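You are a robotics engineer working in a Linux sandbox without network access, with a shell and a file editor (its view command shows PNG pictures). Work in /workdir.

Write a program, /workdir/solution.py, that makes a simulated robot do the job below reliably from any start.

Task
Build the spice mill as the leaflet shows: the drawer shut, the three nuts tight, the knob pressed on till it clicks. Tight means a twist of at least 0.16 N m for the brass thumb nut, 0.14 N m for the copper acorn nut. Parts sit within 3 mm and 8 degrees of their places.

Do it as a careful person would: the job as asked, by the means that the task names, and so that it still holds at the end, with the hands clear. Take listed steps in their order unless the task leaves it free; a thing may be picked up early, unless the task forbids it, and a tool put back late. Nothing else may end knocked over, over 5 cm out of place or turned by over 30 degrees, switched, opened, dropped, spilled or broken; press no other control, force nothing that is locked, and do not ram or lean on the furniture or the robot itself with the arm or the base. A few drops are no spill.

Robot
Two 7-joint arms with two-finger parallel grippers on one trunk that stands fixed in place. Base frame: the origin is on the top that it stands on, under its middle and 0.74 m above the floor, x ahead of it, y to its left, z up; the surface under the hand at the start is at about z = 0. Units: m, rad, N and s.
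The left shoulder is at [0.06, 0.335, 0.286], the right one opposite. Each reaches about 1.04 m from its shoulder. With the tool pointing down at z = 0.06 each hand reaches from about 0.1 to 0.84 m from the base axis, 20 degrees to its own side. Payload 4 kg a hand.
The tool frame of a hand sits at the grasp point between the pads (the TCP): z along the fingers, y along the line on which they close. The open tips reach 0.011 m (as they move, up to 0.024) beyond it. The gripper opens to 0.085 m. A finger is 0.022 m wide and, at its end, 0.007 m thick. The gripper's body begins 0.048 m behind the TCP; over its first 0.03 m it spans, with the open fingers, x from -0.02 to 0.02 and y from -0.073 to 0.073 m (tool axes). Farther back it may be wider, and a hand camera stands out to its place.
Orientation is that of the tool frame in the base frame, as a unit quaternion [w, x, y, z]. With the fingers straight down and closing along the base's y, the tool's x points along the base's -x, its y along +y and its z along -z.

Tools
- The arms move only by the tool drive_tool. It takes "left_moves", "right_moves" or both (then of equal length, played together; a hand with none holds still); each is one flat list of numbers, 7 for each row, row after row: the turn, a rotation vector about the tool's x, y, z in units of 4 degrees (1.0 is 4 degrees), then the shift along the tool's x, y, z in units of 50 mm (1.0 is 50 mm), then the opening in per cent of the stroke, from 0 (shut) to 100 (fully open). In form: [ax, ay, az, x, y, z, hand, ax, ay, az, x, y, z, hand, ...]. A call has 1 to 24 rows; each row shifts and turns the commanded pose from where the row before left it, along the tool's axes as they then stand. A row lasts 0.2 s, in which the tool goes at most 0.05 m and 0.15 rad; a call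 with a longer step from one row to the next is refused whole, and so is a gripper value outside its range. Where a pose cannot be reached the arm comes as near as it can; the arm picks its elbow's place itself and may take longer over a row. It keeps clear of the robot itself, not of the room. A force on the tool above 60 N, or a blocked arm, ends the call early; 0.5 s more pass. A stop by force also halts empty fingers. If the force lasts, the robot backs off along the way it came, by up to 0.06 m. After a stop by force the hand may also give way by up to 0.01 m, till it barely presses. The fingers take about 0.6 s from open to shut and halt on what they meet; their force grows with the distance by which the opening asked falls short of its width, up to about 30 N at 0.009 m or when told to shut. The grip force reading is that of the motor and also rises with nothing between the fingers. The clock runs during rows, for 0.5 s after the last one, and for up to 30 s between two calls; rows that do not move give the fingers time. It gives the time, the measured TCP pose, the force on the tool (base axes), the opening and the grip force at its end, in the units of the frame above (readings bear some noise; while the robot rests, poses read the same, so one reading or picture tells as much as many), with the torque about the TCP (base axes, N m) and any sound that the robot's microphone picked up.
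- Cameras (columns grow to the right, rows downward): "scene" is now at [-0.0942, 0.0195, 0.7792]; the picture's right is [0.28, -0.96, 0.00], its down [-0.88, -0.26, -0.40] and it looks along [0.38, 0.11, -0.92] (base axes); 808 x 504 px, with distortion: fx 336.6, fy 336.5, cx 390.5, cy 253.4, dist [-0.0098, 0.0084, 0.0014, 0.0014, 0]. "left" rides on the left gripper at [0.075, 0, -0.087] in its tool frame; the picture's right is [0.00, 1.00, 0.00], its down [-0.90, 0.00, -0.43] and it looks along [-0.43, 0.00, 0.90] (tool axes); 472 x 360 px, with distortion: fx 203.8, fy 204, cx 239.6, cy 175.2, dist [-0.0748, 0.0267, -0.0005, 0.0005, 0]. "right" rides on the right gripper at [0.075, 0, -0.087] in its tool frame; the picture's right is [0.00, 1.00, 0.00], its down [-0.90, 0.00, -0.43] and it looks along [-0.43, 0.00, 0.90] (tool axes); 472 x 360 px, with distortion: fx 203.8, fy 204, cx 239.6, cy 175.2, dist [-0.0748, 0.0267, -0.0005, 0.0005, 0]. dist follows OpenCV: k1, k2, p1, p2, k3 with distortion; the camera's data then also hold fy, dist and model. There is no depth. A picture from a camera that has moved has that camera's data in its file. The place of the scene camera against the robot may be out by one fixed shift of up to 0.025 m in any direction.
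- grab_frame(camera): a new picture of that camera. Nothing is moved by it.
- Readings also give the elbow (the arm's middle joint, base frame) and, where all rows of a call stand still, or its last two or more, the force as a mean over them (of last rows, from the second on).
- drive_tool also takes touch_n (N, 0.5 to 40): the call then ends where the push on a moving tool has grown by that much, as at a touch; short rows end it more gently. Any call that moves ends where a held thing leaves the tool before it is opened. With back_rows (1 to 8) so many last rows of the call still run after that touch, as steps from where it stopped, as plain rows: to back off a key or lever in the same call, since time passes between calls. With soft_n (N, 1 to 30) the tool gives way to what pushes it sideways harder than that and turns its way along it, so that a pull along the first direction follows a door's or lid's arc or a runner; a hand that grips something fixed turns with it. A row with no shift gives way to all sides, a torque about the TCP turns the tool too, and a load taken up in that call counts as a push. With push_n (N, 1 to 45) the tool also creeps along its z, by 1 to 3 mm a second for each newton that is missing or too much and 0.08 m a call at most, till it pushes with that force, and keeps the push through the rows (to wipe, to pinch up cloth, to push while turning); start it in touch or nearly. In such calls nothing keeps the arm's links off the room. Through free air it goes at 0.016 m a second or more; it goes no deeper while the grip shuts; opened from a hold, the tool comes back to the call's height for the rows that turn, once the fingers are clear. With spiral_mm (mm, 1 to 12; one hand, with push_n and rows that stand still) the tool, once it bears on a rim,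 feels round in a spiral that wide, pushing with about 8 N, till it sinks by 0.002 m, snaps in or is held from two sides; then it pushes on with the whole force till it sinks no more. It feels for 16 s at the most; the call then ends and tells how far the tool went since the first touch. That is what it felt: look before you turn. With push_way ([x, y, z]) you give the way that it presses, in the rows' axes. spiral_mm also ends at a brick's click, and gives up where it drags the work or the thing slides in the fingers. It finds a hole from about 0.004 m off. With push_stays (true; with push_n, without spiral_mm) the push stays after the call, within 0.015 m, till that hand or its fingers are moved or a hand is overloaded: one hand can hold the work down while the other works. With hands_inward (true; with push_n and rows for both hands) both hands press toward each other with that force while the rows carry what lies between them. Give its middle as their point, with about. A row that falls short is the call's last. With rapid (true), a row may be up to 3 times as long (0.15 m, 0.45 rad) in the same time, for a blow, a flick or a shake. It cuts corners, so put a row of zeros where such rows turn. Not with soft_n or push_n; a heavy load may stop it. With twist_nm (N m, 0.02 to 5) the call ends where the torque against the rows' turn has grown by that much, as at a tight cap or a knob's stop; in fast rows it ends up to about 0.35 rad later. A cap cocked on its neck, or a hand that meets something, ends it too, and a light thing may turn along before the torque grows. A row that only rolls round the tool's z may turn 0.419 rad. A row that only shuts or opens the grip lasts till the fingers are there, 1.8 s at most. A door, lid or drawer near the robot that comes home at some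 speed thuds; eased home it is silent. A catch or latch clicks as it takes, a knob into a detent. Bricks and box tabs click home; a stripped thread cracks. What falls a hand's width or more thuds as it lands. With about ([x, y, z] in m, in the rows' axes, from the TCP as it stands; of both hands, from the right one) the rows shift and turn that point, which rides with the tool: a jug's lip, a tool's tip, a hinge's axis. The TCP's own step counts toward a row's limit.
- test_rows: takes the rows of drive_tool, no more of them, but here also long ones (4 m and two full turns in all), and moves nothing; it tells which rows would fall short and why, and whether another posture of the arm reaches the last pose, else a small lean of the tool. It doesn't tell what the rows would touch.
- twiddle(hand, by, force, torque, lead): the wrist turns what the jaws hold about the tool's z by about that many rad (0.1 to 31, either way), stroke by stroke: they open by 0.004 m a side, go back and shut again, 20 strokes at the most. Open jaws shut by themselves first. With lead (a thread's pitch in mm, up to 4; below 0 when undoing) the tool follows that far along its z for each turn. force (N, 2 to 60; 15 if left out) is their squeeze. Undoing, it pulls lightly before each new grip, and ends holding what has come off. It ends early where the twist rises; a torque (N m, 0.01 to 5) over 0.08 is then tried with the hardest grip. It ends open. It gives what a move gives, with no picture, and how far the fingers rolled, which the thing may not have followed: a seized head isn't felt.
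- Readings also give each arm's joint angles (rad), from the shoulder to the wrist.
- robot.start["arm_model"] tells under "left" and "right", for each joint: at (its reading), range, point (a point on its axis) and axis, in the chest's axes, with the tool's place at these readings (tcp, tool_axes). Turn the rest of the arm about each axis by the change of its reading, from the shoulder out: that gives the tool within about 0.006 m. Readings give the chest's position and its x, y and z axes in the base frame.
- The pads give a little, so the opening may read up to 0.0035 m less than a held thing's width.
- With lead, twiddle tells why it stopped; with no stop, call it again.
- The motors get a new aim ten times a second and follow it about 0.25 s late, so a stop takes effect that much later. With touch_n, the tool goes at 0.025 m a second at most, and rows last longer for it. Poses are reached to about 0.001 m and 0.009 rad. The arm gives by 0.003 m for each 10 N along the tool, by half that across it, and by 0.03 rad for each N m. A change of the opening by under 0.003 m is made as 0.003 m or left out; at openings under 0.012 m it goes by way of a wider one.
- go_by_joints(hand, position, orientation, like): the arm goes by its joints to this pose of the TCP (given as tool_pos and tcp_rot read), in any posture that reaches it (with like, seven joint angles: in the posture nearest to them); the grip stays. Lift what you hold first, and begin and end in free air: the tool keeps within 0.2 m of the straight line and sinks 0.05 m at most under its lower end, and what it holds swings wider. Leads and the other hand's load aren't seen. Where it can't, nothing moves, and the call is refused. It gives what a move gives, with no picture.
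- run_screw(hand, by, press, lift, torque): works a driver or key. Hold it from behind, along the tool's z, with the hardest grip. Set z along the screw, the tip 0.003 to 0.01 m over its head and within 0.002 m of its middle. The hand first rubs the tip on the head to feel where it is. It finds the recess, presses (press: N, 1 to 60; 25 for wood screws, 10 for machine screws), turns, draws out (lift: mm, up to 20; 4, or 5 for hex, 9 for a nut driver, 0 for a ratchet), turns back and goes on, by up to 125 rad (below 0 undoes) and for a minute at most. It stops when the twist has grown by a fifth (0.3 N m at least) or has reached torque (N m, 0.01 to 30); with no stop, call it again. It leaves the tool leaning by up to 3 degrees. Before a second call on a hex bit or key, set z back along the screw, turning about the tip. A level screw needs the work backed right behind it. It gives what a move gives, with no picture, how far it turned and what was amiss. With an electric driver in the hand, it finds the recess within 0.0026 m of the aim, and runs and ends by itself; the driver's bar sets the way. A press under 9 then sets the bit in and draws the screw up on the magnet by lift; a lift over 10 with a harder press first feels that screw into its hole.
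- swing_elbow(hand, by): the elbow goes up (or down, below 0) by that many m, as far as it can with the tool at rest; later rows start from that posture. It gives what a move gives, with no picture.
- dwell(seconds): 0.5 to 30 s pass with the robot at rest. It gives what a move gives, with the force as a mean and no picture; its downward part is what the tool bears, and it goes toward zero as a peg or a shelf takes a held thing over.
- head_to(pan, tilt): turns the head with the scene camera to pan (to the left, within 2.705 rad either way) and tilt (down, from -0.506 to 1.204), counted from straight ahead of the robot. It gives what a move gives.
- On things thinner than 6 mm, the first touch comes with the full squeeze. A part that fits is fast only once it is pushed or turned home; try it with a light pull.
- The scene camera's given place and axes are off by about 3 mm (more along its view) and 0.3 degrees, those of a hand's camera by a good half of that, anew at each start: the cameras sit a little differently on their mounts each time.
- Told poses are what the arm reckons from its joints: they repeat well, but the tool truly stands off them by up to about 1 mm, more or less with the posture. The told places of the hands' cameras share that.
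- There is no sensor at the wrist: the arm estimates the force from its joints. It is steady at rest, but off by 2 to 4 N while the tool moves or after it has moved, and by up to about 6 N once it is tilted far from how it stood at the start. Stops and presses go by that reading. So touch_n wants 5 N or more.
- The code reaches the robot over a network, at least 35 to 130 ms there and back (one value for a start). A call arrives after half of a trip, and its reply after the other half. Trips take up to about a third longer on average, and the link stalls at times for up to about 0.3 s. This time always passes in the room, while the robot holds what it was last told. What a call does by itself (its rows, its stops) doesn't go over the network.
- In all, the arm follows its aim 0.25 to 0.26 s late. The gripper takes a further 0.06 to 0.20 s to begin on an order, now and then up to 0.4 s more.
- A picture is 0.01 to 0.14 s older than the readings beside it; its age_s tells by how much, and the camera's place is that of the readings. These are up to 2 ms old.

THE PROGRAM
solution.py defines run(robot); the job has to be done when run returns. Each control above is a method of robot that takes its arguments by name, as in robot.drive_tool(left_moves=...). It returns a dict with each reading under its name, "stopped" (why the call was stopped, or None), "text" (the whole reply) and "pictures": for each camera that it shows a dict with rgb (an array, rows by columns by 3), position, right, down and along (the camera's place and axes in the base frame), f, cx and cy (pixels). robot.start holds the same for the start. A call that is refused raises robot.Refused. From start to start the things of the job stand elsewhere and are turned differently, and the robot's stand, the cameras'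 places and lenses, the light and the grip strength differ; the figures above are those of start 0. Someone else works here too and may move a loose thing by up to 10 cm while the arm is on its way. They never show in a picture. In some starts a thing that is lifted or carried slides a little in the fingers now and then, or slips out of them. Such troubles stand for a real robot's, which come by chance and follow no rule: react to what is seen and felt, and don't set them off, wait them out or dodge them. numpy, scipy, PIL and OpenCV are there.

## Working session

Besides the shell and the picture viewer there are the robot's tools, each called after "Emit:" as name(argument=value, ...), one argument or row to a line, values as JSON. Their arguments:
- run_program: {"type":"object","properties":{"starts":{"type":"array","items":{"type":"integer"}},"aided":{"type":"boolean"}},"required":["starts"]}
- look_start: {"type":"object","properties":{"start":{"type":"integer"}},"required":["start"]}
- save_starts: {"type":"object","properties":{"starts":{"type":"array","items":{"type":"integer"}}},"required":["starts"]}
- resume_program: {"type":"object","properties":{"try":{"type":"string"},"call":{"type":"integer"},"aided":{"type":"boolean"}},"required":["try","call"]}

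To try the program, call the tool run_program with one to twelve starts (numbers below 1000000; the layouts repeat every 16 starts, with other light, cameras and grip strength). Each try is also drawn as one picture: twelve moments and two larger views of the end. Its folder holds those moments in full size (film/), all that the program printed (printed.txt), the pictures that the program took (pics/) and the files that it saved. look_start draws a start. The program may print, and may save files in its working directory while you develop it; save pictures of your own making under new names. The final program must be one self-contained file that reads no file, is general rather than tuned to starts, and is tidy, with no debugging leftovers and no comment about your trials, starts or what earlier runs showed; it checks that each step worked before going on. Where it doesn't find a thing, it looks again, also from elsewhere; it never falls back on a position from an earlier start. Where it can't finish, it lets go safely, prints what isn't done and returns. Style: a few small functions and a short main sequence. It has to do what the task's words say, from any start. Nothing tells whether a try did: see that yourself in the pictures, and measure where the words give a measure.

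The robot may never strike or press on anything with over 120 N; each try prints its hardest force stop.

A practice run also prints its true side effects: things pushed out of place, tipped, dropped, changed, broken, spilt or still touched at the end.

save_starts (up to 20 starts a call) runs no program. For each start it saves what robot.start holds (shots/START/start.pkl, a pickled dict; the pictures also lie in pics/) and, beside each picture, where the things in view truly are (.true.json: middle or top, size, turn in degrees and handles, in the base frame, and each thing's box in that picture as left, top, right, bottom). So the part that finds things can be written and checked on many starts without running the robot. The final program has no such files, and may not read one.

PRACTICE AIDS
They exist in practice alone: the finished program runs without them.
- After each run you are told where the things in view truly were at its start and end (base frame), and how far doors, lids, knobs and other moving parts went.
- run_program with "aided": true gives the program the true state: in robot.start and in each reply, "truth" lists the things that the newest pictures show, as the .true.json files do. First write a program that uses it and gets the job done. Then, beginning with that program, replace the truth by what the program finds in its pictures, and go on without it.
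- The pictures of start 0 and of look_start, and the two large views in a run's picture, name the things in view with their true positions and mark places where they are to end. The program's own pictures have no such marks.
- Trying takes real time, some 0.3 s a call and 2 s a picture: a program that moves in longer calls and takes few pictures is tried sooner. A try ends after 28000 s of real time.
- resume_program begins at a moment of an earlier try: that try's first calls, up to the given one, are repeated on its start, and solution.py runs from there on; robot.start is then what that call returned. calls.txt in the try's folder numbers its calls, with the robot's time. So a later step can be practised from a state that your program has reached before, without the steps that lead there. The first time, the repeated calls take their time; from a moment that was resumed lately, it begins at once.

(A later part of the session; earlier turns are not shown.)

```bash
cd /workdir && cat src/f_bench.py
```

```text
# ---------------------------------------------------------------- the bench

GENTLY = {'step': 0.003, 'touch_n': 6}
REGRIP = 5
SURVEYS = [((-0.36, -0.12, 0.12, 0.36), (-0.36, -0.1)), ((-0.48, -0.24, 0, 0.24, 0.48), (-0.45, -0.25, -0.05))]
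OBLIQUE = combos(turn('z', [-30, 0, 30]), np.r_[turn('y', [-12, -25]), turn('z', [180]) @ turn('y', 62)])
ASKEW = np.array([SAME, *(way @ mm(z=z) @ turn('x', lean) @ inv(way) for way in all_round(30) for z, lean in ((3, 8), (6, 16), (6, 36)))])


class Bench:
    """The two hands and all that is known about the table. The mill is the box and what is fitted to it."""

    def __init__(self, robot):
        self.robot, self.hands = robot, [Hand(robot, side) for side in ('left', 'right')]
        self.fixed, self.loose, self.mill = [Thing('robot', SAME)], [], []
        self.reserved = []  # room that is kept free on the table
        self.offered = []  # where a part that has been set on the mill, but not yet seen there, should be

    @property
    def things(self):
        return self.fixed + self.loose + self.mill

    @property
    def area(self):
        return self.the('leaflet').pose

    def the(self, kind):
        for thing in self.things:
            if thing.kind == kind:
                return thing
        raise Trouble(f'no {kind} is to be seen')

    def heights(self, *without):
        return Heights([thing for thing in self.things if thing not in without])

    def other(self, hand):
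        return self.hands[1 - hand.index]

    def add_to_mill(self, thing):
        self.loose.remove(thing)
        self.mill.append(thing)
        self.offered = []

    def park(self, hand):
        if not hand.parked:
            with suppress(Trouble):
                hand.travel(hand.tool([hand.home, *READY]), self.heights())
            hand.fold(PARKED)

    def use(self, hand):
        self.park(self.other(hand))
        if hand.parked:
            hand.fold(READY)

    # ------------------------------------------------------------ looking

    def find_bearings(self):
        """Finds the leaflet, which marks the back of the table, and a place of rest for each arm."""
        picture, (pan, dip) = self.robot.start['pictures']['scene'], self.robot.start['head pan, tilt']
        for aside in (0.5, -0.5, 0, 0):
            if leaflet := find_leaflet(View(picture)):
                self.fixed.append(Thing('leaflet', upright(leaflet.pose)))
                break
            self.robot.head_to(pan=pan + aside, tilt=dip - 0.2)
            picture = self.robot.grab_frame(camera='scene')['pictures']['scene']
        for hand in self.hands:
            hand.home, hand.by_wall = 0.1, moved(inv(self.area), hand.shoulder)[0, 1] > -0.25
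            while (inv(self.area) @ hand.tool([hand.home, *READY]))[1, 3] > 0.03 and hand.home > -0.6:
                hand.home -= 0.05
            hand.rise(0.42 - hand.pose[2, 3])
            hand.fold(PARKED)

    def look_at(self, point, distance, ways=combos(all_round(15), turn('y', [-25, -12, 0, 15, 30]))):
        """Takes a picture of the point, if a hand can get there."""
        heights = self.heights()
        poses = combos(shift(*point), ways, DOWN, shift(*-moved(self.hands[0].mount, np.array([0, 0, distance]))[0]))
        cost = np.array([hand.strain(poses, heights) + hand.parked for hand in self.hands])
        cost += 10 * heights.risk(shift(z=-0.03) @ poses, 1.2 * hand_points(STROKE))
        if np.isinf(cost.min()):
            return []
        hand, pose = self.hands[cost.argmin() // len(poses)], poses[cost.argmin() % len(poses)]
        self.use(hand)
        hand.asked = STROKE
        with suppress(Trouble):
            hand.travel(pose, heights)
        return [hand.look()]

    def survey(self, closely=False):
        """Looks over the whole table, more closely if something is missing, and finds every part anew."""
        views, before = [], self.loose
        for across, along in SURVEYS[::-1] if closely else SURVEYS:
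            spots = moved(self.area, np.array(list(product(across, along, [0]))))
            for spot in sorted(spots, key=lambda spot: spot[1] / (spot[0] + 0.2)):
                views += self.look_at(spot, 0.33)
            fit(self.the('leaflet'), views, (0.02, 0.02, 0, 0, 0, 0.03), tries=4000)
            search = Search(views, self.fixed, self.area)
            if self.mill:
                self.follow_mill(search.find('box'))
            for thing in self.mill[1:]:
                search.add(thing)
            wanted = Counter([*LOOKS, 'pillar', 'thumb nut']) - Counter(thing.kind for thing in self.mill)
            found = [search.find(kind) for kind in wanted.elements()]
            self.loose = [thing for thing in found if thing]
            if all(found):
                break
        for thing in self.loose:
            as_before = not before or any(norm(thing.middle - old.middle) < 0.004 and tilt(old.pose) < 3 for old in before)
            if thing.kind not in ('box', 'board') and (tilt(thing.pose) > 25 or not as_before):
                self.inspect(thing)
        for seat in self.offered:
            if sum(thing.kind == seat.kind for thing in self.loose) < wanted[seat.kind]:
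                self.loose.append(self.find_on_mill(seat))

    def look_round(self, thing):
        return [view for side in (0, 120, 240) for view in self.look_at(thing.middle, 0.19, turn('z', side) @ OBLIQUE)]

    def inspect(self, thing):
        """Looks closely from three sides at which way up a thing lies, and whether it leans on something."""
        views, others = self.look_round(thing), set(self.things) - {thing}
        poses = np.concatenate([resting(thing.kind, degrees, 20) for degrees in LOOKS[thing.kind][1]])
        poses = shift(*thing.middle[:2]) @ poses
        points = moved(poses, thing.shape.points)
        lifts = np.maximum(self.heights(thing).top[cells(points)] - points[..., 2], 0).max(1)
        found = [Thing(thing.kind, pose) for pose in [thing.pose, *poses[lifts > 0], *shift(z=lifts) @ poses]]
        found = sorted(found, key=lambda guess: rate(guess, views, others, 400))[-8:]
        ratings = [rate(guess, views, others, 3000) for guess in found]
        if lifts.any():
            found.append(Thing(thing.kind, found[np.argmax(ratings)].pose))
            ratings.append(fit(found[-1], views, (0.003, 0.003, 0.004, 0.15, 0.15, 0.03), others=others, tries=8000) - 0.025)
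        if views:
            thing.pose = found[np.argmax(ratings)].pose

    def find_on_mill(self, seat):
        """Looks closely from three sides at whether a part sits on its seat or lies askew there."""
        views, ways = self.look_round(seat), mm(y=np.arange(-30, 51, 4)) if seat.kind == 'drawer' else ASKEW
        found, leeway = [Thing(seat.kind, pose) for pose in seat.pose @ ways], (0.002, 0.002, 0.002, 0.05, 0.05, 0.1 * (seat.kind == 'crank'))
        ratings = [fit(thing, views, leeway, others=self.mill) + 0.03 * (thing is found[0]) for thing in found]
        if max(ratings) < 0.18:
            raise Trouble(f'the {seat.kind} is not on the mill')
        return found[np.argmax(ratings)]

    def follow_mill(self, box):
        """Takes over a new pose of the box, which may have been found back to front."""
        if box:
            change = min(box.pose @ all_round(180) @ inv(self.mill[0].pose), key=lambda change: abs(heading(change)))
            for thing in self.mill + self.offered:
                thing.pose = change @ thing.pose

    def fit_mill(self, pose, view):
        """Lays the mill on the picture, from this pose of the box. Returns the rating and the new pose."""
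        for leeway in ((0.008, 0.008, 0, 0, 0, 0.08), (0.002, 0.002, 0.002, 0, 0, 0.02)):
            parts = [Thing(thing.kind, pose @ inv(self.mill[0].pose) @ thing.pose) for thing in self.mill]
            steady = [part for part in parts if part.kind not in ('drawer', 'crank', 'knob')]
            change, rating = align(steady, [view], np.array(leeway), parts + self.loose)
            pose = change @ pose
        return rating, pose

    def see_mill(self, view):
        """Corrects the mill's pose by a picture that shows enough of it, with a wider search if it has been pushed."""
        if sum(part.shown([view], self.things) for part in self.mill) < 200:
            return
        for pushes in ([SAME], combos(mm(*np.mgrid[-24:25:12, -24:25:12]), turn('z', np.arange(-20, 21, 10)))):
            rating, pose = max((self.fit_mill(upright(self.mill[0].pose) @ push, view) for push in pushes), key=lambda found: found[0])
            if rating > 0.22:
                return self.follow_mill(Thing('box', pose))
        raise Trouble('the mill is no longer where it was')

    # ------------------------------------------------------------ planning

    def costs(self, tools, openings, heights):
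        """What each of these tool poses costs each hand."""
        cost = np.array([hand.strain(tools, heights) + hand.strain(shift(z=0.07) @ tools, heights) for hand in self.hands]) / 2
        for opening in np.unique(openings):
            able = np.isfinite(cost).any(0) & (openings == opening)
            sight = moved(tools[able], np.linspace((0.01, 0, 0), place(self.hands[0].mount), 15))
            cost[:, able] += heights.risk(shift(z=0.002) @ tools[able], hand_points(opening)) + 2 * (heights.gap(sight, 2) < 0)
        return cost

    def holds(self, kind, pose, heights):
        """For each hand and grip, the cost and the tool's pose of the best way to hold a part at that pose."""
        tools, count = combos(pose, twins(kind), grips(kind).poses), len(twins(kind))
        cost = self.costs(tools, np.tile(grips(kind).widths, count) + PLAY, heights).reshape(2, count, -1)
        return cost.min(1) + grips(kind).costs / 2, tools[cost.argmin(1) * cost.shape[2] + np.arange(cost.shape[2])]

    def effort(self, thing, *without):
        """What the easiest grip on the thing costs."""
        return self.holds(thing.kind, thing.pose, self.heights(thing, *without))[0].min()

    def free_spots(self, thing):
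        """Some roomy places where the thing can lie. One that has tipped over is let go nearly upright, or first on its side."""
        heights = Heights([other for other in self.things if other is not thing] + self.reserved)
        rests = resting(thing.kind, LOOKS[thing.kind][1][0], 45)
        if thing.tipped:
            rests = shift(z=0.003) @ np.concatenate([resting(thing.kind, lean, 45) for lean in (20 if 'nut' in thing.kind else 10, 85)])
        poses = combos(self.area, shift(*np.mgrid[-0.45:0.46:0.025, -0.5:-0.08:0.025]), rests)
        middles, points = moved(poses, thing.shape.middle[None])[:, 0], moved(poses, thing.shape.points[::20])
        cost = norm(middles - (0.4, 0, 0), axis=1) + 0.3 * (heights.gap(points, 4) < 0) + 9 * (heights.gap(points, 3) < 0)
        spots = []
        while len(spots) < (48 if thing.tipped else 12) and cost.min() < 9:
            spots.append(poses[cost.argmin()])
            cost[(norm(middles - middles[cost.argmin()], axis=1) < 0.12) & np.isclose(poses, spots[-1])[:, :3, :3].all((1, 2))] = 9
        return spots

    def fetch(self, thing, goals, extra=0):
        """Takes the thing in a grip that suits the goals; sets it down in between if that is better. Returns the hand."""
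        for _ in range(4):
            self.make_room(thing)
            heights = self.heights(thing)
            start, tools = self.holds(thing.kind, thing.pose, heights)
            end = np.mean([self.holds(thing.kind, goal, heights)[0] for goal in goals], 0) + extra
            cost, stop = start + end, None
            for spot in self.free_spots(thing) if cost.min() > end.min() + REGRIP else []:
                between = self.holds(thing.kind, spot, heights)[0]
                detour = start + between + REGRIP + min((between + end).min(), 30)
                if detour.min() < cost.min():
                    cost, stop = detour, spot
            hand = self.pick(thing, cost, tools)
            if stop is None:
                return hand
            self.put_down(hand, stop)
        raise Trouble(f'no grip on the {thing.kind} suits its seat')

    def make_room(self, thing):
        """Puts a neighbour aside if that leaves no good grip on the thing."""
        effort = self.effort(thing)
        near = [other for other in self.loose if other is not thing and other.kind not in ('box', 'board') and effort > REGRIP
                and norm(other.middle - thing.middle) < other.shape.radius + thing.shape.radius + 0.04]
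        efforts = [self.effort(thing, other) + self.effort(other) + REGRIP for other in near]
        if min(efforts, default=np.inf) < effort:
            self.put_aside(near[np.argmin(efforts)])

    def put_aside(self, thing):
        heights = self.heights(thing)
        start, tools = self.holds(thing.kind, thing.pose, heights)
        cost, spot = min(((start + self.holds(thing.kind, spot, heights)[0], spot) for spot in self.free_spots(thing)), key=lambda way: way[0].min())
        self.put_down(self.pick(thing, cost, tools), spot)

    # ------------------------------------------------------------ handling

    def pick(self, thing, cost, tools):
        """Takes the thing in the cheapest of these ways. Returns the hand."""
        if np.isinf(cost.min()):
            raise Trouble(f'the {thing.kind} cannot be gripped where it lies')
        best = np.unravel_index(cost.argmin(), cost.shape)
        hand, grip, heights, width = self.hands[best[0]], inv(thing.pose) @ tools[best], self.heights(), grips(thing.kind).widths[best[1]]
        self.use(hand)
        hand.open_to(STROKE)
        above, turning = hand.headroom(tools[best], heights), 0 if thing.shape.round and tilt(thing.pose) < 10 else 0.08
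        for height in (above + 0.05, above):
            hand.travel(shift(z=height) @ thing.pose @ grip, heights)
            if fit(thing, [hand.look()], (0.005, 0.005, 0, 0, 0, turning), others=self.things) < 0.15:
                raise Trouble(f'the {thing.kind} is no longer where it was')
        hand.asked = min(width + PLAY, STROKE)
        hand.drive(shift(z=above) @ thing.pose @ grip)
        hand.drive(thing.pose @ grip, step=0.005, touch_n=8)
        if norm(place(hand.pose) - place(thing.pose @ grip)) > 0.004:
            raise Trouble(f'the fingers met something on their way to the {thing.kind}')
        hand.settle(thing.pose @ grip)
        hand.open_to(0)
        if abs(hand.opening - width) > 0.004:
            raise Trouble(f'the fingers did not close on the {thing.kind}')
        hand.load, hand.grip, hand.width = thing, inv(grip), width
        hand.grip[[0, 2], 3] = (inv(hand.pose) @ thing.pose)[[0, 2], 3]
        hand.rise(0.02, step=0.007)
        return hand

    def carry(self, hand, goal):
        """Brings the load to just above the goal. Returns how it is turned there, and a picture."""
        thing, heights = hand.load, self.heights(hand.load)
        tools = goal @ twins(thing.kind) @ inv(hand.grip)
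        cost = [self.costs(shift(z=lift) @ tools, hand.width + PLAY, heights)[hand.index] + 2000 * lift for lift in (0, 0.006)]
        if np.isinf(np.min(cost)):
            raise Trouble(f'the {thing.kind} cannot be set down as it is held')
        best = np.argmin(cost) % len(tools)
        hand.travel(shift(z=hand.headroom(tools[best], heights)) @ tools[best], heights)
        return twins(thing.kind)[best], self.see_load(hand)

    def see_load(self, hand):
        """Sees how the load sits in the fingers: about as it was gripped, or where it has slid to. Returns the picture."""
        thing, view, across = hand.load, hand.look(), hand.pose[:3, 1]
        thing.pose, slid = hand.pose @ hand.grip, Thing(thing.kind, shift(z=-0.008) @ hand.pose @ hand.grip)
        frame = shift(*place(hand.pose @ shift(z=0.017))) @ turn('z', np.degrees(np.arctan2(-across[0], across[1])))
        fit(slid, [view], (0.007, 0, 0.013, 0, 0.15, 0), frame=frame, tries=20000)
        tipping = 0.2 if thing.kind == 'ring' else 0.05 * (thing.shape.radius > 0.04 and thing.kind != 'hopper')
        leeway = (0.0025, 0, 0.0008 + 0.002 * (thing.kind in ('spindle', 'ring')), 0, tipping, 0.04 * (thing.kind == 'bridge'))
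        as_gripped, as_slid = (fit(guess, [view], leeway, frame=frame, tries=4000) for guess in (thing, slid))
        if as_slid > as_gripped + 0.16:
            thing.pose = slid.pose
        hand.grip = inv(hand.pose) @ shift(*-0.0005 * frame[:3, 0]) @ thing.pose  # blur makes a near thing seem smaller, so farther
        return view

    def lower(self, hand, goal):
        """Lowers the load from straight above till it bears. Returns how far above the goal it then is."""
        tool = goal @ inv(hand.grip)
        hand.settle(shift(z=hand.pose[2, 3] - tool[2, 3] - 0.008) @ tool)
        hand.drive(shift(z=-0.002) @ tool, **GENTLY)
        return hand.pose[2, 3] - tool[2, 3]

    def let_go(self, hand):
        """Opens the fingers a little and draws them away upward."""
        if hand.load:
            hand.load.pose, hand.load = hand.pose @ hand.grip, None
        hand.open_to(hand.opening + PLAY)
        hand.rise(hand.headroom(hand.pose, self.heights()), step=0.01)
        hand.open_to(STROKE)

    def put_down(self, hand, spot):
        thing, self.offered = hand.load, []
        if self.lower(hand, spot @ self.carry(hand, spot)[0]) > 0.007:
            raise Trouble(f'the {thing.kind} met something as it was set down')
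        self.let_go(hand)
        thing.pose = upright(spot) if tilt(spot) < 25 else spot
        fit(thing, [hand.look()], (0.008, 0.008, 0, 0, 0, 0.1), others=self.things)
        if tilt(spot) > 5 and thing.kind != 'spindle':
            self.inspect(thing)
```

```bash
cd /workdir && cat src/g_job.py
```

```text
# ---------------------------------------------------------------- the steps

DRAWER_OUT, DRAWER_HALF, DRAWER_SHUT = mm(0, [-120, -68, -18], [9.5, 9.5, 8])
PUSHING = combos(turn('x', [0, 20, 40]), turn('z', [90, 270]), DOWN, shift(z=-fingertip(0)))
DROOP = turn('y', 6)
TAPS = place(np.r_[turn('z', [0, 120, 240, 60, 180, 300]) @ mm(1.5), all_round(60) @ mm(2.8)])[:, :2]
THREAD, FORK = 0.006, 0.027
TWIST = {'thumb nut': 0.28, 'acorn nut': 0.25}


def straight(kind):
    """A cost that rules out all grips but those along the part's axis."""
    return np.where(norm(place(grips(kind).poses @ shift(z=-1))[:, :2], axis=1) < 0.001, 0, np.inf)


def find_front(bench, box):
    """Looks at both long sides of the box, for the one with the bright label over the dark opening."""
    sides, contrasts = box.pose @ all_round(180), [0.25, 0.25]
    for i, side in enumerate(sides):
        for view in bench.look_at(place(side @ mm(0, -50, 45)), 0.25, turn('z', heading(side) + 90) @ OBLIQUE):
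            label, opening = (view.pixels(place(side @ mm(np.arange(-20, 21), -50, z))) for z in (50, 35))
            contrasts[i] = np.median(sample(view.colour[..., 0], label) - sample(view.colour[..., 0], opening))
    box.pose = sides[np.argmax(contrasts)]


def choose_site(bench, box):
    """A pose for the box that both hands reach and where the drawer can go in; and the parts in the way there."""
    sites = np.r_[[box.pose], combos(shift(*np.mgrid[0.3:0.53:0.02, -0.12:0.13:0.02]), all_round(15))]
    shifted = np.arange(len(sites)) > 0
    cost = 3 * shifted + (norm((place(sites) - (0.41, 0, 0)) / (0.13, 0.11, 1), axis=1)) ** 4 + (heading(inv(box.pose) @ sites) / 150) ** 2
    aside, ahead, _ = place(inv(bench.area) @ sites @ DRAWER_OUT).T
    cost += 99 * ((ahead < -0.55) | (place(sites @ DRAWER_OUT)[:, 0] < 0.25)) + 5 * (ahead > -0.11 * (abs(aside) < 0.28))
    cost += 3 * (place(inv(bench.area) @ sites)[:, 1] > -0.07)
    in_way = {}
    for thing in bench.things:
        if thing is not box:
            points = thing.points[thing.points[:, 2] < 0.1]
            x, y, _ = np.moveaxis(moved(np.float32(inv(sites)), np.float32(points[::len(points) // 600 + 1])), -1, 0)
            lane = ((abs(x) < 0.06) & (abs(y + 0.125) < 0.068)).any(1) & (thing.kind != 'drawer')
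            gap = np.maximum(abs(x) - 0.066, abs(y) - 0.057).min(1)
            effort = min(bench.effort(thing), 99) if thing.kind in GRIPS else 99
            leaning = thing.kind == 'spindle' and gap[0] < 0.003
            in_way[thing] = lane | shifted & (leaning | (gap < (0.045 if thing.kind in GRIPS else 0.015)))
            cost += in_way[thing] * (3 + effort / 2) + ~shifted * (gap < 0.06) * effort / 2
    best = cost.argmin()
    return sites[best], [thing for thing in in_way if in_way[thing][best] and thing.kind in GRIPS]


def stand_box(bench):
    box = bench.the('box')
    find_front(bench, box)
    site, in_way = choose_site(bench, box)
    bench.reserved = [Thing('box', site), Thing('drawer', site @ DRAWER_OUT)]
    for thing in sorted(in_way, key=lambda thing: thing.kind != 'spindle'):
        bench.make_room(thing)
        bench.put_aside(thing)
    if not np.allclose(site, box.pose):
        bench.put_down(bench.fetch(box, [site]), site)
    bench.add_to_mill(box)


def aim(bench, hand, seat, base):
    """Brings the load over its seat on the base. Returns the pose in which, by the pictures, it will sit."""
    twin, view = bench.carry(hand, base.pose @ seat)
    bench.see_mill(view)
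    if base.kind == 'crank':
        see_crank(bench, view)
    if hand.load.kind == 'ring':  # it has little play, and over the spindle's top it is still far from its hole
        hand.drive(shift(z=0.026) @ base.pose @ seat @ twin @ inv(hand.grip), step=0.005, touch_n=8)
        bench.see_mill(bench.see_load(hand))
    return base.pose @ seat @ twin


def tap_in(bench, hand, seat, base):
    """Tries the seat and spots round it till the load goes down. If a tap tips the load, the gap is on its low side."""
    aside = np.zeros(2)
    for spot in TAPS:
        if bench.lower(hand, shift(*aside) @ aim(bench, hand, seat, base)) < 0.004:
            return True
        hand.rise(0.018)
        bench.see_load(hand)
        aside = aside + 0.0014 * unit(hand.load.pose[:2, 2]) if tilt(hand.load.pose) > 3 else spot
    return False


def rub_in(bench, hand, seat, base):
    """Lowers the load, and feels round for the seat if it stands on a rim."""
    goal = aim(bench, hand, seat, base)
    if bench.lower(hand, goal) > 0.0035:
        hand.press(8, spiral_mm=4)
        hand.rise(min(goal[2, 3] - (hand.pose @ hand.grip)[2, 3] - 0.002, 0), **GENTLY)
    return (hand.pose @ hand.grip)[2, 3] - goal[2, 3] < 0.004


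def offer(bench, hand, seat, base='box'):
    """Sets the load on its seat. A wide part would tip in the fingers if it were rubbed."""
    kind, base = hand.load.kind, bench.the(base)
    if not (tap_in if kind in ('ring', 'hopper', 'bridge') else rub_in)(bench, hand, seat, base):
        raise Trouble(f'the {kind} did not go on')
    bench.offered = [Thing(kind, base.pose @ seat)]


def put_on(bench, thing, seat):
    hand = bench.fetch(thing, [bench.the('box').pose @ seat])
    offer(bench, hand, seat)
    return hand


def count_in(bench):
    """Counts the offered part to the mill, if it has been seen on its seat."""
    for seat, thing in product(bench.offered, bench.loose):
        off = inv(seat.pose) @ thing.pose
        if thing.kind == seat.kind and norm(place(off)) < 0.005 and tilt(off) < 8:
            thing.pose = seat.pose @ turn('z', heading(off))
            bench.add_to_mill(thing)
            return True
    return False


def fit_part(bench, mount, kind, seat):
    """Mounts a part, lets go, and looks whether it sits as it should."""
    if count_in(bench):
        return
    thing = bench.the(kind)
    if thing not in bench.loose:
        raise Trouble(f'no loose {kind} is to be seen')
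    if bench.effort(thing) > bench.effort(thing, *bench.mill) + 30:
        shove_mill(bench, thing)
    hand = mount(bench, thing, seat)
    bench.let_go(hand)
    view = hand.look()
    bench.see_mill(view)
    thing.pose = bench.offered[0].pose
    if fit(thing, [view], (0.001, 0.001, 0.0015, 0, 0, 0.1 * (kind == 'crank')), frame=thing.pose, others=bench.mill) < 0.26:
        thing.pose = bench.find_on_mill(bench.offered[0]).pose
    if not count_in(bench):
        raise Trouble(f'the {kind} lies askew')


def reach_for(bench, thing, poises, opening, extra=0):
    """Chooses a hand and one of these tool poses in the frame of a fitted thing."""
    cost = bench.costs(thing.pose @ poises, opening, bench.heights(*(bench.mill if opening else []))) + extra
    cost += [[hand.parked] for hand in bench.hands]
    if np.isinf(cost.min()):
        raise Trouble(f'no hand can get at the {thing.kind}')
    hand = bench.hands[cost.argmin() // len(poises)]
    bench.use(hand)
    return hand, poises[cost.argmin() % len(poises)]


def hover(bench, hand, thing, poise):
    """Goes with open fingers to above a pose in the thing's frame, and looks where the mill now is."""
    hand.asked = STROKE
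    hand.travel(shift(z=0.06) @ thing.pose @ poise, bench.heights())
    view = hand.look()
    bench.see_mill(view)
    return view


def shove_mill(bench, thing):
    """Pushes the mill away from a part that has fallen too close to it for the fingers."""
    box, sides = bench.the('box'), all_round(90) @ mm(0, [-80, -90, -80, -90], 60)
    ways = shift(*0.05 * (box.pose @ sides)[:, :3, 1].T)
    risks = bench.heights(*bench.mill).risk(mm(z=3) @ ways @ box.pose, box.shape.points)
    best = np.argmin(np.minimum(risks, 9) - 100 * norm(place(ways @ box.pose) - thing.middle, axis=1))
    hand, poise = reach_for(bench, box, sides[best] @ PUSHING[-2:], 0)
    hover(bench, hand, box, poise)
    hand.open_to(0)
    hand.drive(box.pose @ poise, shift(*1.3 * place(ways[best])) @ box.pose @ poise, step=0.004, touch_n=15)
    hand.drive(box.pose @ poise, step=0.015)
    bench.follow_mill(Thing('box', ways[best] @ box.pose))
    hover(bench, hand, box, poise)


def insert_drawer(bench):
    box, drawer = bench.the('box'), bench.the('drawer')
    aside, inward, _ = place(inv(box.pose) @ drawer.pose)
    if abs(aside) > 0.01 or not -0.1 < inward < 0 or abs(heading(inv(box.pose) @ drawer.pose)) > 15:
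        hand = bench.fetch(drawer, box.pose @ [DRAWER_OUT, DRAWER_HALF])
        look_past_drawer(bench, hand)
        bench.carry(hand, box.pose @ DRAWER_OUT)
        out, half = box.pose @ [DRAWER_OUT, DRAWER_HALF] @ inv(hand.grip)
        hand.drive(out, **GENTLY)
        hand.settle(out)
        if hand.drive(half, step=0.003, touch_n=10):
            hand.drive(out, step=0.005)
            raise Trouble('the drawer did not go in')
        bench.offered = [Thing('drawer', box.pose @ DRAWER_HALF)]
        bench.let_go(hand)
    shut_drawer(bench)
    bench.add_to_mill(drawer)
    bench.reserved = []


def look_past_drawer(bench, hand):
    """Looks at the box from where the drawer in the hand doesn't hide it."""
    box, heights = bench.the('box'), bench.heights(hand.load)
    stands = combos(box.pose, all_round(30), mm(130, 0, 100), DOWN)
    stands = shift(z=hand.headroom(stands, heights)) @ stands
    turns = heading(inv(stands) @ box.pose @ DRAWER_OUT @ inv(hand.grip))
    hand.travel(stands[np.argmin(bench.costs(stands, hand.width, heights)[hand.index] + abs(turns) / 30)], heights)
    hand.load.pose = hand.pose @ hand.grip
    bench.see_mill(hand.look())


def see_drawer(bench, view):
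    """Finds in a picture how far the drawer stands out."""
    shut, drawer = bench.the('box').pose @ DRAWER_SHUT, bench.the('drawer')
    found = [Thing('drawer', pose) for pose in shut @ mm(y=-np.arange(0, 80, 10))]
    ratings = [fit(thing, [view], (0, 0.006, 0, 0.04 * (i > 3), 0, 0), frame=thing.pose, others=set(bench.things) - {drawer})
               for i, thing in enumerate(found)]
    if max(ratings) < 0.15:
        raise Trouble('the drawer is not in the box')
    drawer.pose = shut @ shift(y=(inv(shut) @ found[np.argmax(ratings)].pose)[1, 3])
    return (inv(drawer.pose) @ shut)[1, 3]


def shut_drawer(bench):
    """Pushes on the drawer's knob with shut fingers till a picture shows it shut."""
    box, drawer = bench.the('box'), bench.the('drawer')
    hand, poise = reach_for(bench, drawer, mm(0, -82, 10) @ PUSHING, 0)
    fingers = moved(poise, hand_points(0))
    slack = drawer.shape.ends[0, 1] - fingers[abs(fingers[:, 2] - 0.02) < 0.005, 1].max()
    see_drawer(bench, hover(bench, hand, drawer, poise))
    for further in (0.002, 0.004, 0.006):
        hand.open_to(0)
        hand.drive(shift(z=0.06) @ drawer.pose @ poise, drawer.pose @ poise, **GENTLY)
        drawer.pose = box.pose @ DRAWER_SHUT
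        hand.drive(drawer.pose @ shift(y=slack + further) @ poise, step=0.003, touch_n=12)
        hand.drive(drawer.pose @ poise, shift(z=0.06) @ drawer.pose @ poise, step=0.015)
        if see_drawer(bench, hover(bench, hand, drawer, poise)) < 0.0015:
            return
    raise Trouble('the drawer does not shut')


def helping(bench, tools, axis, opening):
    """What these poses cost each hand, which must keep clear of the other one as that turns about the upright axis."""
    points, wrists = moved(tools, hand_points(opening)[::3]) - axis, place(tools) - WRIST * tools[:, :3, 2] - axis
    room = norm(points[..., :2], axis=-1) - np.interp(points[..., 2], [-0.01, 0, 0.04, 0.08, 0.09], [0, 0.035, 0.055, 0.085, 0.12])
    clear = [(room.min(1) > 0) & (hand.sign * wrists[:, 1] > 0.06) for hand in bench.hands]
    return np.where(clear, bench.costs(tools, opening, bench.heights(*(bench.mill if opening else []))), np.inf)


def corners(box):
    """The tool's poses that have the shut fingers just over a corner of the box."""
    spots = mm([50, 50, -50, -50], [40, -40, 40, -40], 90)
    return combos(box, spots, all_round(15), turn('y', [25, 40, 55]), DOWN, all_round(90), shift(z=-fingertip(0)))


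def forks(cranks):
    """The tool's poses that have the end of such a crank between the open fingers."""
    return combos(cranks, mm(66), turn('y', 70), DOWN, all_round(180), shift(z=-fingertip(FORK)))


def braces(bench, kind, seat):
    """The ways to hold the box down or, for the acorn nut, the crank still: their costs for each hand, the poses, the opening."""
    box, opening = bench.the('box'), FORK * (kind == 'acorn nut')
    tools = forks(level(bench.the('crank').pose)) if opening else corners(box.pose)
    return helping(bench, tools, place(box.pose @ seat), opening), tools, opening


@contextmanager
def braced(bench, helper, kind, seat):
    """Has the helping hand hold against the twist of a nut."""
    cost, tools, opening = braces(bench, kind, seat)
    if np.isinf(cost[helper.index].min()):
        raise Trouble(f'the {helper.side} hand cannot hold the mill')
    tool = tools[cost[helper.index].argmin()]
    outside = shift(*-0.06 * unit(tool[:2, 2])) @ tool
    helper.fold(READY)
    helper.asked = opening
    helper.travel(outside, bench.heights())
    helper.drive(tool, step=0.005, touch_n=10)
    if not opening:
        helper.rise(-0.02, **GENTLY)
        helper.press(14, rows=6, push_stays=True)
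    try:
        yield
    finally:
        helper.drive(tool, outside, step=0.01)
        bench.park(helper)


def start_nut(bench, nut, seat):
    """Sets a nut on its thread and gives it a first turn."""
    extra = straight(nut.kind) + braces(bench, nut.kind, seat)[0].min(1)[::-1, None] / 2
    hand = bench.fetch(nut, [bench.the('box').pose @ seat], extra)
    offer(bench, hand, shift(z=THREAD) @ seat)
    nut.pose, hand.load = hand.pose @ hand.grip, None
    with braced(bench, bench.other(hand), nut.kind, seat) if nut.kind == 'acorn nut' else nullcontext():
        for _ in range(2):
            hand.screw(seat[2, 3] + 0.032, TWIST[nut.kind])
    return hand


def round_nut(nut):
    """The tool's poses for turning a fitted nut, and the opening that passes over it."""
    width = grips(nut.kind).widths[0]
    return combos(mm(z=4.5), all_round(15), DOWN, shift(z=-fingertip(width))), width + PLAY


def tighten(bench, seat):
    """Turns the nut that was fitted last down its thread, till it twice holds against more twist than is asked."""
    nut, turned = bench.mill[-1], 0
    nut.pose, twist = bench.the('box').pose @ seat, TWIST[nut.kind]
    poises, opening = round_nut(nut)
    hand, poise = reach_for(bench, nut, poises, opening, braces(bench, nut.kind, seat)[0].min(1)[::-1, None] / 2)
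    view = hover(bench, hand, nut, poise)
    if nut.kind == 'acorn nut':
        see_crank(bench, view)
    hand.open_to(opening)
    hand.drive(nut.pose @ poise, **GENTLY)
    with braced(bench, bench.other(hand), nut.kind, seat):
        height = (nut.pose @ poise)[2, 3]
        for _ in range(16):
            stroke, stopped = hand.screw(height, twist)
            turned += stroke
            if (stopped or turned > 32) and all(hand.try_nut(height, 0.7 * twist) for _ in range(2)):
                break
        else:
            raise Trouble(f'the {nut.kind} did not come tight')
    bench.let_go(hand)


def see_crank(bench, view):
    """Corrects the crank's turn by a picture, and returns it in degrees from the box's long side."""
    crank, hub = bench.the('crank'), shift(*place(bench.the('crank').pose))
    for turns, least in (([SAME], 0.2), (all_round(12), 0.13)):
        found = [Thing('crank', pose) for pose in hub @ turns @ inv(hub) @ crank.pose]
        for leeway in (0.12, 0.03):
            ratings = [fit(thing, [view], (0, 0, 0, 0, 0, leeway), frame=hub, others=set(bench.things) - {crank}) for thing in found]
        if max(ratings) > least:
            crank.pose = found[np.argmax(ratings)].pose
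            return heading(inv(bench.the('box').pose) @ crank.pose)
    raise Trouble('the crank is not to be seen')


def put_on_crank(bench, crank, seat):
    """Turns the crank on the spindle till it drops on the square, and leaves it where a hand can hold it."""
    box, seats = bench.the('box'), seat @ all_round(5)
    nut = box.pose @ seat @ mm(z=9.5)
    cost = helping(bench, forks(box.pose @ seats), place(nut), FORK).reshape(2, len(seats), -1).min(2)
    cost += (bench.holds('acorn nut', nut, bench.heights())[0] + straight('acorn nut')).min(1)[::-1, None]
    cost -= [[5 * norm(bench.the('acorn nut').middle - helper.shoulder)] for helper in bench.hands]
    seat = seats[(cost + np.roll(cost, 2, 1) + np.roll(cost, -2, 1)).argmin() % len(seats)]
    hand = bench.fetch(crank, box.pose @ seat @ turn('z', [-50, 50]), straight('crank'))
    offer(bench, hand, mm(z=8.5) @ seat @ turn('z', -50))
    for degrees, wobble in ((50, 0), (50, 0), (-50, 1.2), (-50, 1.2), (50, 1.2), (50, 1.2)):
        rows = np.arange(1, 25)
        way = turn('z', degrees * rows / 24) @ mm(wobble * np.sin(rows * np.pi / 3), wobble * np.sin(rows * np.pi / 4))
        hand.drive(*hand.pose @ hand.grip @ way @ inv(hand.grip), push_n=4)
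        if (hand.pose @ hand.grip)[2, 3] < seat[2, 3] + 0.0035:
            break
    else:
        raise Trouble('the crank did not drop on the square')
    hand.drive(hand.pose @ hand.grip @ turn('z', heading(inv(hand.pose @ hand.grip) @ box.pose @ seat)) @ inv(hand.grip), swing=0.06)
    bench.offered = [Thing('crank', box.pose @ seat @ DROOP)]
    return hand


def turn_crank(bench):
    """Turns the crank by its nut till it points along the box, as in the leaflet."""
    nut, crank = bench.the('acorn nut'), bench.the('crank')
    crank.pose, (poises, opening) = level(crank.pose), round_nut(nut)
    hand, poise = reach_for(bench, nut, poises, opening)
    for _ in range(6):
        off = np.clip(see_crank(bench, hover(bench, hand, nut, poise)), -100, 100)
        if abs(off) < 3:
            return
        first, last = nut.pose @ turn('z', [off / 2, -off / 2]) @ poise
        hand.asked = opening
        hand.drive(shift(z=0.03) @ first)
        hand.drive(first, **GENTLY)
        hand.open_to(0)
        hand.drive(last, swing=0.08)
        crank.pose = crank.pose @ turn('z', -off)
        bench.let_go(hand)
    raise Trouble('the crank does not turn')


def put_on_knob(bench, knob, seat):
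    hand = bench.fetch(knob, [bench.the('crank').pose @ seat], straight('knob'))
    offer(bench, hand, mm(z=3) @ seat, 'crank')
    return hand


def press_knob(bench):
    """Presses on the knob with shut fingers, harder and harder, till it clicks."""
    knob = bench.the('knob')
    if not any(hand.clicked for hand in bench.hands):
        hand, poise = reach_for(bench, knob, combos(mm(z=42), all_round(15), DOWN, shift(z=-fingertip(0))), 0)
        hover(bench, hand, knob, poise)
        hand.open_to(0)
        hand.drive(knob.pose @ mm(z=-12) @ poise, **GENTLY)
        for force in (14, 22, 30, 38, 45):
            if not hand.clicked:
                hand.press(force, rows=8)
        hand.rise(0.05, step=0.01)
        if not hand.clicked:
            raise Trouble('the knob does not click')


STEPS = [
    ('table found', Bench.find_bearings),
    ('parts found', Bench.survey),
    ('box stood ready', stand_box),
    ('drawer in and shut', insert_drawer),
    ('spindle in', fit_part, put_on, 'spindle', mm(z=46)),
    ('burr ring in', fit_part, put_on, 'ring', mm(z=60)),
    ('hopper on', fit_part, put_on, 'hopper', mm(z=75)),
    ('first pillar on', fit_part, put_on, 'pillar', mm(50, 0, 72)),
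    ('second pillar on', fit_part, put_on, 'pillar', mm(-50, 0, 72)),
    ('bridge on', fit_part, put_on, 'bridge', mm(z=113)),
    ('first thumb nut on', fit_part, start_nut, 'thumb nut', mm(50, 0, 121)),
    ('first thumb nut tight', tighten, mm(50, 0, 121)),
    ('second thumb nut on', fit_part, start_nut, 'thumb nut', mm(-50, 0, 121)),
    ('second thumb nut tight', tighten, mm(-50, 0, 121)),
    ('crank on', fit_part, put_on_crank, 'crank', mm(z=142.5)),
    ('acorn nut on', fit_part, start_nut, 'acorn nut', mm(z=152)),
    ('acorn nut tight', tighten, mm(z=152)),
    ('crank along the box', turn_crank),
    ('knob on', fit_part, put_on_knob, 'knob', mm(72, 0, 9)),
    ('knob clicked home', press_knob),
    ('crank still along the box', turn_crank),
    ('drawer still shut', shut_drawer),
]


def lay_down(bench, hand):
    """Puts the load on a free spot or, failing that, on whatever is under it."""
    heights, ways = bench.heights(hand.load), twins(hand.load.kind) @ inv(hand.grip)
    with suppress(Trouble, bench.robot.Refused):
        hand.rise(hand.headroom(hand.pose, heights), step=0.005)
        spots = sorted(bench.free_spots(hand.load), key=lambda spot: bench.costs(spot @ ways, hand.width + PLAY, heights)[hand.index].min())
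        for spot in spots[:1]:
            bench.put_down(hand, spot)
    if hand.load:
        hand.rise(-hand.pose[2, 3], **GENTLY)
        bench.let_go(hand)


def free_hands(bench):
    """Draws both hands clear and lays down what they hold."""
    for hand in sorted(bench.hands, key=lambda hand: tilt(hand.pose)):
        if hand.load:
            lay_down(bench, hand)
        elif not hand.parked:
            bench.let_go(hand)
        bench.park(hand)


def attempt(bench, name, step, *arguments):
    """Does a step; after a mishap it looks over the table again and has another go, in another way if there is one."""
    for hand in bench.hands:
        hand.misses = []
    for again in range(7):
        try:
            if again:
                free_hands(bench)
                bench.survey(closely=again > 2)
            step(bench, *arguments)
            return True
        except (Trouble, bench.robot.Refused) as trouble:
            print(f'{name}: {trouble}')
            for hand in bench.hands:
                hand.misses += [] if hand.parked else [hand.aim]
    return False


def run(robot):
    bench = Bench(robot)
    for done, step in enumerate(STEPS):
        if not attempt(bench, *step):
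            print('Not done:', ', '.join(name for name, *_ in STEPS[done:]))
            break
    with suppress(Trouble, robot.Refused):
        free_hands(bench)
```

```bash
cd /workdir && nproc; cat mk.sh; cat harness.py; sleep 240; cat r2.txt | tail -30
```

```text
2
(python mock.py 0 1 2 3 4 5 6 7 > o1.txt 2>&1 &  python mock.py 8 9 10 11 12 13 14 15 > o2.txt 2>&1; wait); cat o1.txt o2.txt | cut -c1-330


import pickle, time, builtins, traceback, sys
np.set_printoptions(precision=4, suppress=True, linewidth=170)
NAMES={'wooden mill box':'box','small wooden drawer':'drawer','steel burr spindle':'spindle','iron burr ring':'ring','brass hopper':'hopper','brass bridge bar':'bridge','copper pillar':'pillar','steel crank':'crank','brass thumb nut':'thumb nut','copper acorn nut':'acorn nut','black crank knob':'knob','wooden parts board':'board','leaflet':'leaflet'}
SPY=None
def log(*a):
    with open('log.txt','a') as f: builtins.print(f'[{SPY.n} {SPY.last["time"]:.0f}s p{len(SPY.pics)-1}]',*a,file=f)
def print(*a):
    log('PRINT',*a); builtins.print(f'[{SPY.n}]',*[str(x)[:150] for x in a])
class Spy:
    def __init__(s,robot):
        s.r=robot; s.start=robot.start; s.Refused=robot.Refused; s.last=robot.start; s.pics=[]; s.n=0; s.drift=0; s.bench=None; s.marks={}
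    def __getattr__(s,name):
        def f(**k):
            s.n+=1
            r=getattr(s.r,name)(**k)
            if name=='grab_frame':
                p=dict(r['pictures'][k['camera']]); p.update(cam=k['camera'],n=s.n,truth=r.get('truth'),read={a:b for a,b in s.last.items() if a not in('pictures','text','truth','arm_model')},
                    why=[x.name for x in traceback.extract_stack()][-6:-2],things=[(t.kind,t.pose.copy(),t in s.bench.mill) for t in s.bench.things],
                    loads={h.side:(h.load.kind,h.grip.copy()) for h in s.bench.hands if h.load})
                s.pics.append(p)
            elif name!='test_rows':
                s.last=r; h=k.get('hand') or ('left' if 'left_moves' in k else 'right')
                if r['stopped'] or name=='twiddle' or 'push_n' in k: log('  ',name,h,{a:b for a,b in k.items() if a in('push_n','spiral_mm','touch_n')},r[h+'_tool_pos'],r[h+'_ft_force'],r[h+'_opening'],str(r['stopped'])[:100],r.get('fingers rolled',''),r.get('strokes',''),r[h+'_joint angles'][6] if name=='twiddle' else '',r.get(f'the {h} tool went since the first touch',''))
                if name=='twiddle' and 'truth' in r:
                    s.n+=1; T=s.r.grab_frame(camera=h)['truth']; N=[x for x in T if 'nut' in x['name']]
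                    if N: x=min(N,key=lambda x:norm(np.subtract(x['centre'],r[h+'_tool_pos']))); log('   true nut',x['yaw'],x['centre'][2],[(y['name'][-5:],y['yaw']) for y in T if y['name'][-3:] in('box','ank')],r[h+'_torque'][2])
                for l in r['text'].split('\n'):
                    if 'heard' in l: log('  ',l)
                q=r[h+'_joint angles']
                if s.bench and len(s.bench.fixed)>1:
                    room=0.21-moved(inv(s.bench.area),np.array(r[h+'_elbow']))[0,1]
                    if room<0.105: log('   WALL',name,h,round(room,3),q,r[h+'_tool_pos'])
                if name=='swing_elbow' or abs(q[6])>3.03 or abs(q[5])>2.03: log('   joints',name,h,q)
                if abs(q[2])>max(0.8,s.drift+0.2) and s.n>6: s.drift=abs(q[2]); log('   drift',h,q)
            return r
        return f
def versus(t):
    T=[x for x in (SPY.pics[-1]['truth'] or []) if NAMES.get(x['name'])==t.kind] if SPY.pics else []
    if not T: return ''
    x=min(T,key=lambda x:norm(t.middle-x['centre']))
    return f"err {(1000*(t.middle-x['centre'])).round(1)}"+('' if t.shape.round else f" yaw {(heading(t.pose)-x['yaw']+90)%360-90:.1f}")+(f" tilt {tilt(t.pose):.1f}/{x['tilt']}" if x['tilt'] or tilt(t.pose)>1 else '')
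_align=align
def align(things,views,*a,**k):
    c,r=_align(things,views,*a,**k); who=[x.name for x in traceback.extract_stack()[-4:-1] if x.name!='fit'][-1]
    if who not in('rate','camera_mount','find_leaflet','<listcomp>','<lambda>','fit_mill','see_crank','see_drawer','find_on_mill'):
        t=Thing(things[0].kind,c@things[0].pose)
        log('  ',who,t.kind,f'{r:.2f} moved',(1000*(t.middle-things[0].middle)).round(1),f'{np.degrees(norm(rotvec(c))):.1f}',versus(t))
    return c,r
def wrap(cls,name,show):
    f=getattr(cls,name)
    def g(self,*a,**k):
        r=f(self,*a,**k); log(' ',name,*show(self,r,*a)); return r
    setattr(cls,name,g)
wrap(Bench,'pick',lambda b,h,t,c,tools:(t.kind,h.side,f'cost {c.min():.1f} tilt {180-tilt(h.pose):.0f} w {h.opening} F {h.reading[h.side+"_grasp_force"]}',place(h.pose)))
wrap(Bench,'lower',lambda b,r,h,g:(f'left {1000*r:.1f} tilt {180-tilt(h.pose):.0f}',))
wrap(Bench,'put_down',lambda b,r,h,s:(place(s),))
wrap(Bench,'survey',lambda b,r:(len(b.loose)+len(b.mill),))
wrap(Bench,'inspect',lambda b,r,t:(t.kind,f'tilt {tilt(t.pose):.0f}',versus(t)))
_fm=Bench.fit_mill; RT=[]
def fm(*a): r=_fm(*a); RT.append(r[0]); return r
Bench.fit_mill=fm
def rt(): s=f'{max(RT,default=0):.2f}'+(f' WIDE {RT[0]:.2f}' if len(RT)>1 else ''); RT.clear(); return s
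wrap(Bench,'see_mill',lambda b,r,v:(rt(),versus(b.mill[0])))
wrap(Bench,'find_on_mill',lambda b,r,s:(r.kind,(1000*(r.middle-s.middle)).round(1),versus(r)))
class G: see_crank=see_crank; see_drawer=see_drawer
wrap(G,'see_crank',lambda b,r,v:(round(r,1),versus(b.the('crank')))); see_crank=G.see_crank
wrap(G,'see_drawer',lambda b,r,v:(round(1000*r,1),versus(b.the('drawer')))); see_drawer=G.see_drawer
_init=Bench.__init__
def init(self,robot): _init(self,robot); SPY.bench=self
Bench.__init__=init
_attempt=attempt
STEPS[1]=(STEPS[1][0],Bench.survey)
def attempt(bench,name,*a):
    log('STEP',name); SPY.marks[name]=(SPY.n,[(t.kind,t.pose.tolist(),g) for g in('fixed','loose','mill','reserved') for t in getattr(bench,g)],[(h.parked,h.home,h.asked) for h in bench.hands])
    return _attempt(bench,name,*a)
_run=run
def run(robot):
    global SPY
    SPY=Spy(robot)
    try: _run(SPY)
    except Exception: log(traceback.format_exc()); print('CRASH',traceback.format_exc()[-140:])
    finally:
        log('END cpu',time.process_time())
        pickle.dump(dict(start=SPY.start,pics=SPY.pics,marks=SPY.marks,mounts={h.side:h.mount for h in SPY.bench.hands}),open('log.pkl','wb'))
```

```bash
cd /workdir && for i in $(seq 1 55); do pgrep -f t31.py >/dev/null || break; sleep 10; done; cat r2.txt | tail -30
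```

```text
70 | surveys, | 13 | bad: | 026_start17_0 ['thumb nut none'] | 026_start19_2 ['drawer none'] | 026_start29_0 ['knob none'] | 026_start29_2 ['knob none'] | 032_start46_0 ['hopper 218', 'spindle 200', 'crank none', 'knob 375', 'acorn nut 215', 'thumb nut 189'] | 032_start46_1 ['ring none'] | 032_start51_1 ['spindle 9'] | 032_start56_0 ['spindle 8'] | 032_start56_1 ['knob none'] | 033_start40_1 ['knob none'] | 033_start40_2 ['knob none'] | 033_start46_0 ['spindle 314', 'knob 376', 'acorn nut none', 'thumb nut none'] | 033_start56_2 ['knob none']
```

```bash
cd /workdir && diff src_c7/d_find.py src/d_find.py; cat t31.py
```

```text
50,51c50,53
<     contrast = np.minimum((relief / 0.12) ** 2 + (colour[..., 1:] ** 2).sum(2) / 0.1 ** 2, 1)
<     return np.float32(view.free * contrast * np.exp(-((colour[..., 1:] - hue) ** 2).sum(2) / 0.12 ** 2))
---
>     depth = norm(colour[..., 1:], axis=2)
>     tint = colour[..., 1:] / np.maximum(depth / 0.28, 1)[..., None]
>     contrast = np.minimum((relief / 0.12) ** 2 + (depth / 0.1) ** 2, 1)
>     return np.float32(view.free * contrast * np.exp(-((tint - hue) ** 2).sum(2) / 0.12 ** 2))
98a101,111
>     def candidates(self, kind):
>         """The best guesses, with fewer of those that lie close together."""
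>         (poses, scores), shape = self.guesses(kind), SHAPES[kind]
>         ends = moved(poses, shape.ends)
>         for _ in range(16 + 12 * len(LOOKS[kind][1])):
>             if scores.max(initial=0) > 0.08:
>                 yield Thing(kind, poses[scores.argmax()])
>                 apart = norm(ends - ends[scores.argmax()], axis=2).max(1)
>                 scores *= np.select([apart < 0.008 + 0.1 * shape.radius, apart < 0.02 + 2 * shape.radius], [0, 0.95], 1)
>         yield from (Thing(kind, pose) for thing in self.known if (kind, thing.kind) == ('bridge', 'board') for pose in thing.pose @ ON_RAILS)
> 
100,112c113,119
<         """The thing of that kind whose edges fit best, or None. One that would be largely hidden counts less."""
<         poses, scores = self.guesses(kind)
<         ends, found = moved(poses, SHAPES[kind].ends), []
<         while len(found) < 16 * len(LOOKS[kind][1]) and scores.max(initial=0) > 0.08:
<             best = scores.argmax()
<             found.append(Thing(kind, poses[best]))
<             scores[norm(ends - ends[best], axis=2).max(1) < 0.008 + 0.15 * SHAPES[kind].radius] = 0
<         found += [Thing(kind, pose) for thing in self.known if (kind, thing.kind) == ('bridge', 'board') for pose in thing.pose @ ON_RAILS]
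<         found = sorted(found, key=lambda thing: rate(thing, self.views, self.known, 400))[-6:]
<         ratings = [rate(thing, self.views, self.known, 3000) for thing in found]
<         in_sight = [thing.shown(self.views, self.known) / (thing.shown(self.views, []) + 1) for thing in found]
<         if max(ratings, default=0) > 0.19:
<             self.add(found[np.argmax(ratings * np.sqrt(in_sight))])
---
>         """The thing of that kind whose edges fit best, or None. One of which little would show counts less."""
>         found = sorted(self.candidates(kind), key=lambda thing: rate(thing, self.views, self.known, 400))[-6:]
>         found += [Thing(kind, best.pose @ shift(*2 * best.shape.points.mean(0)[:2]) @ turn('z', 180)) for best in found[-1:]]
>         ratings = np.array([rate(thing, self.views, self.known, 3000) for thing in found])
>         ratings *= np.sqrt([thing.shown(self.views, self.known) / (thing.shown(self.views, []) + 150) for thing in found])
>         if max(ratings, default=0) > 0.15:
>             self.add(found[np.argmax(ratings)])
# score the search on saved surveys
from dv import *
import dv
from multiprocessing import Pool
if len(sys.argv)>1: exec(open(sys.argv[1]).read(),dv.__dict__)
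def one(f):
    P,M,T=pickle.load(open(f,'rb')); T=[Thing(*t) for t in T]; V=[]
    for p in P:
        v=View(p); h=p['cam']; X=rpose(p['read'],h); v.pose=X@M[h]; blank(v,p['read'][h+'_opening'],X); V.append(v)
    fixed=[Thing(k,q) for k,q,_ in P[0]['things'] if k in('robot','leaflet')]; mill=[Thing(k,q) for k,q,m in P[0]['things'] if m]
    fit(fixed[1],V,(0.02,0.02,0,0,0,0.03),tries=4000); S=dv.Search(V,fixed,fixed[1].pose); out=[]
    if mill:
        b=S.find('box'); c=min(b.pose@all_round(180)@inv(mill[0].pose),key=lambda c:abs(heading(c))) if b else SAME
        for t in mill[1:]: t.pose=c@t.pose; S.add(t)
    for k in (Counter([*LOOKS,'pillar','thumb nut'])-Counter(t.kind for t in mill)).elements():
        t=S.find(k); e=min([norm(t.middle-x.middle) for x in T if x.kind==k],default=.999) if t else None
        if not t: out.append(k+' none'+'(unseen)'*(not any(x.kind==k for x in T)))
        elif e>0.008: out.append(f'{k} {1000*e:.0f}')
    return f[5:-4],out
R=Pool(2).map(one,[f'surv/{a}.pkl' for a in sys.argv[2:]] or sorted(glob.glob('surv/*.pkl')),1)
print(len(R),'surveys,',sum(bool(o) for _,o in R),'bad:',*[f'{f} {o}' for f,o in R if o],sep=' | ')
```

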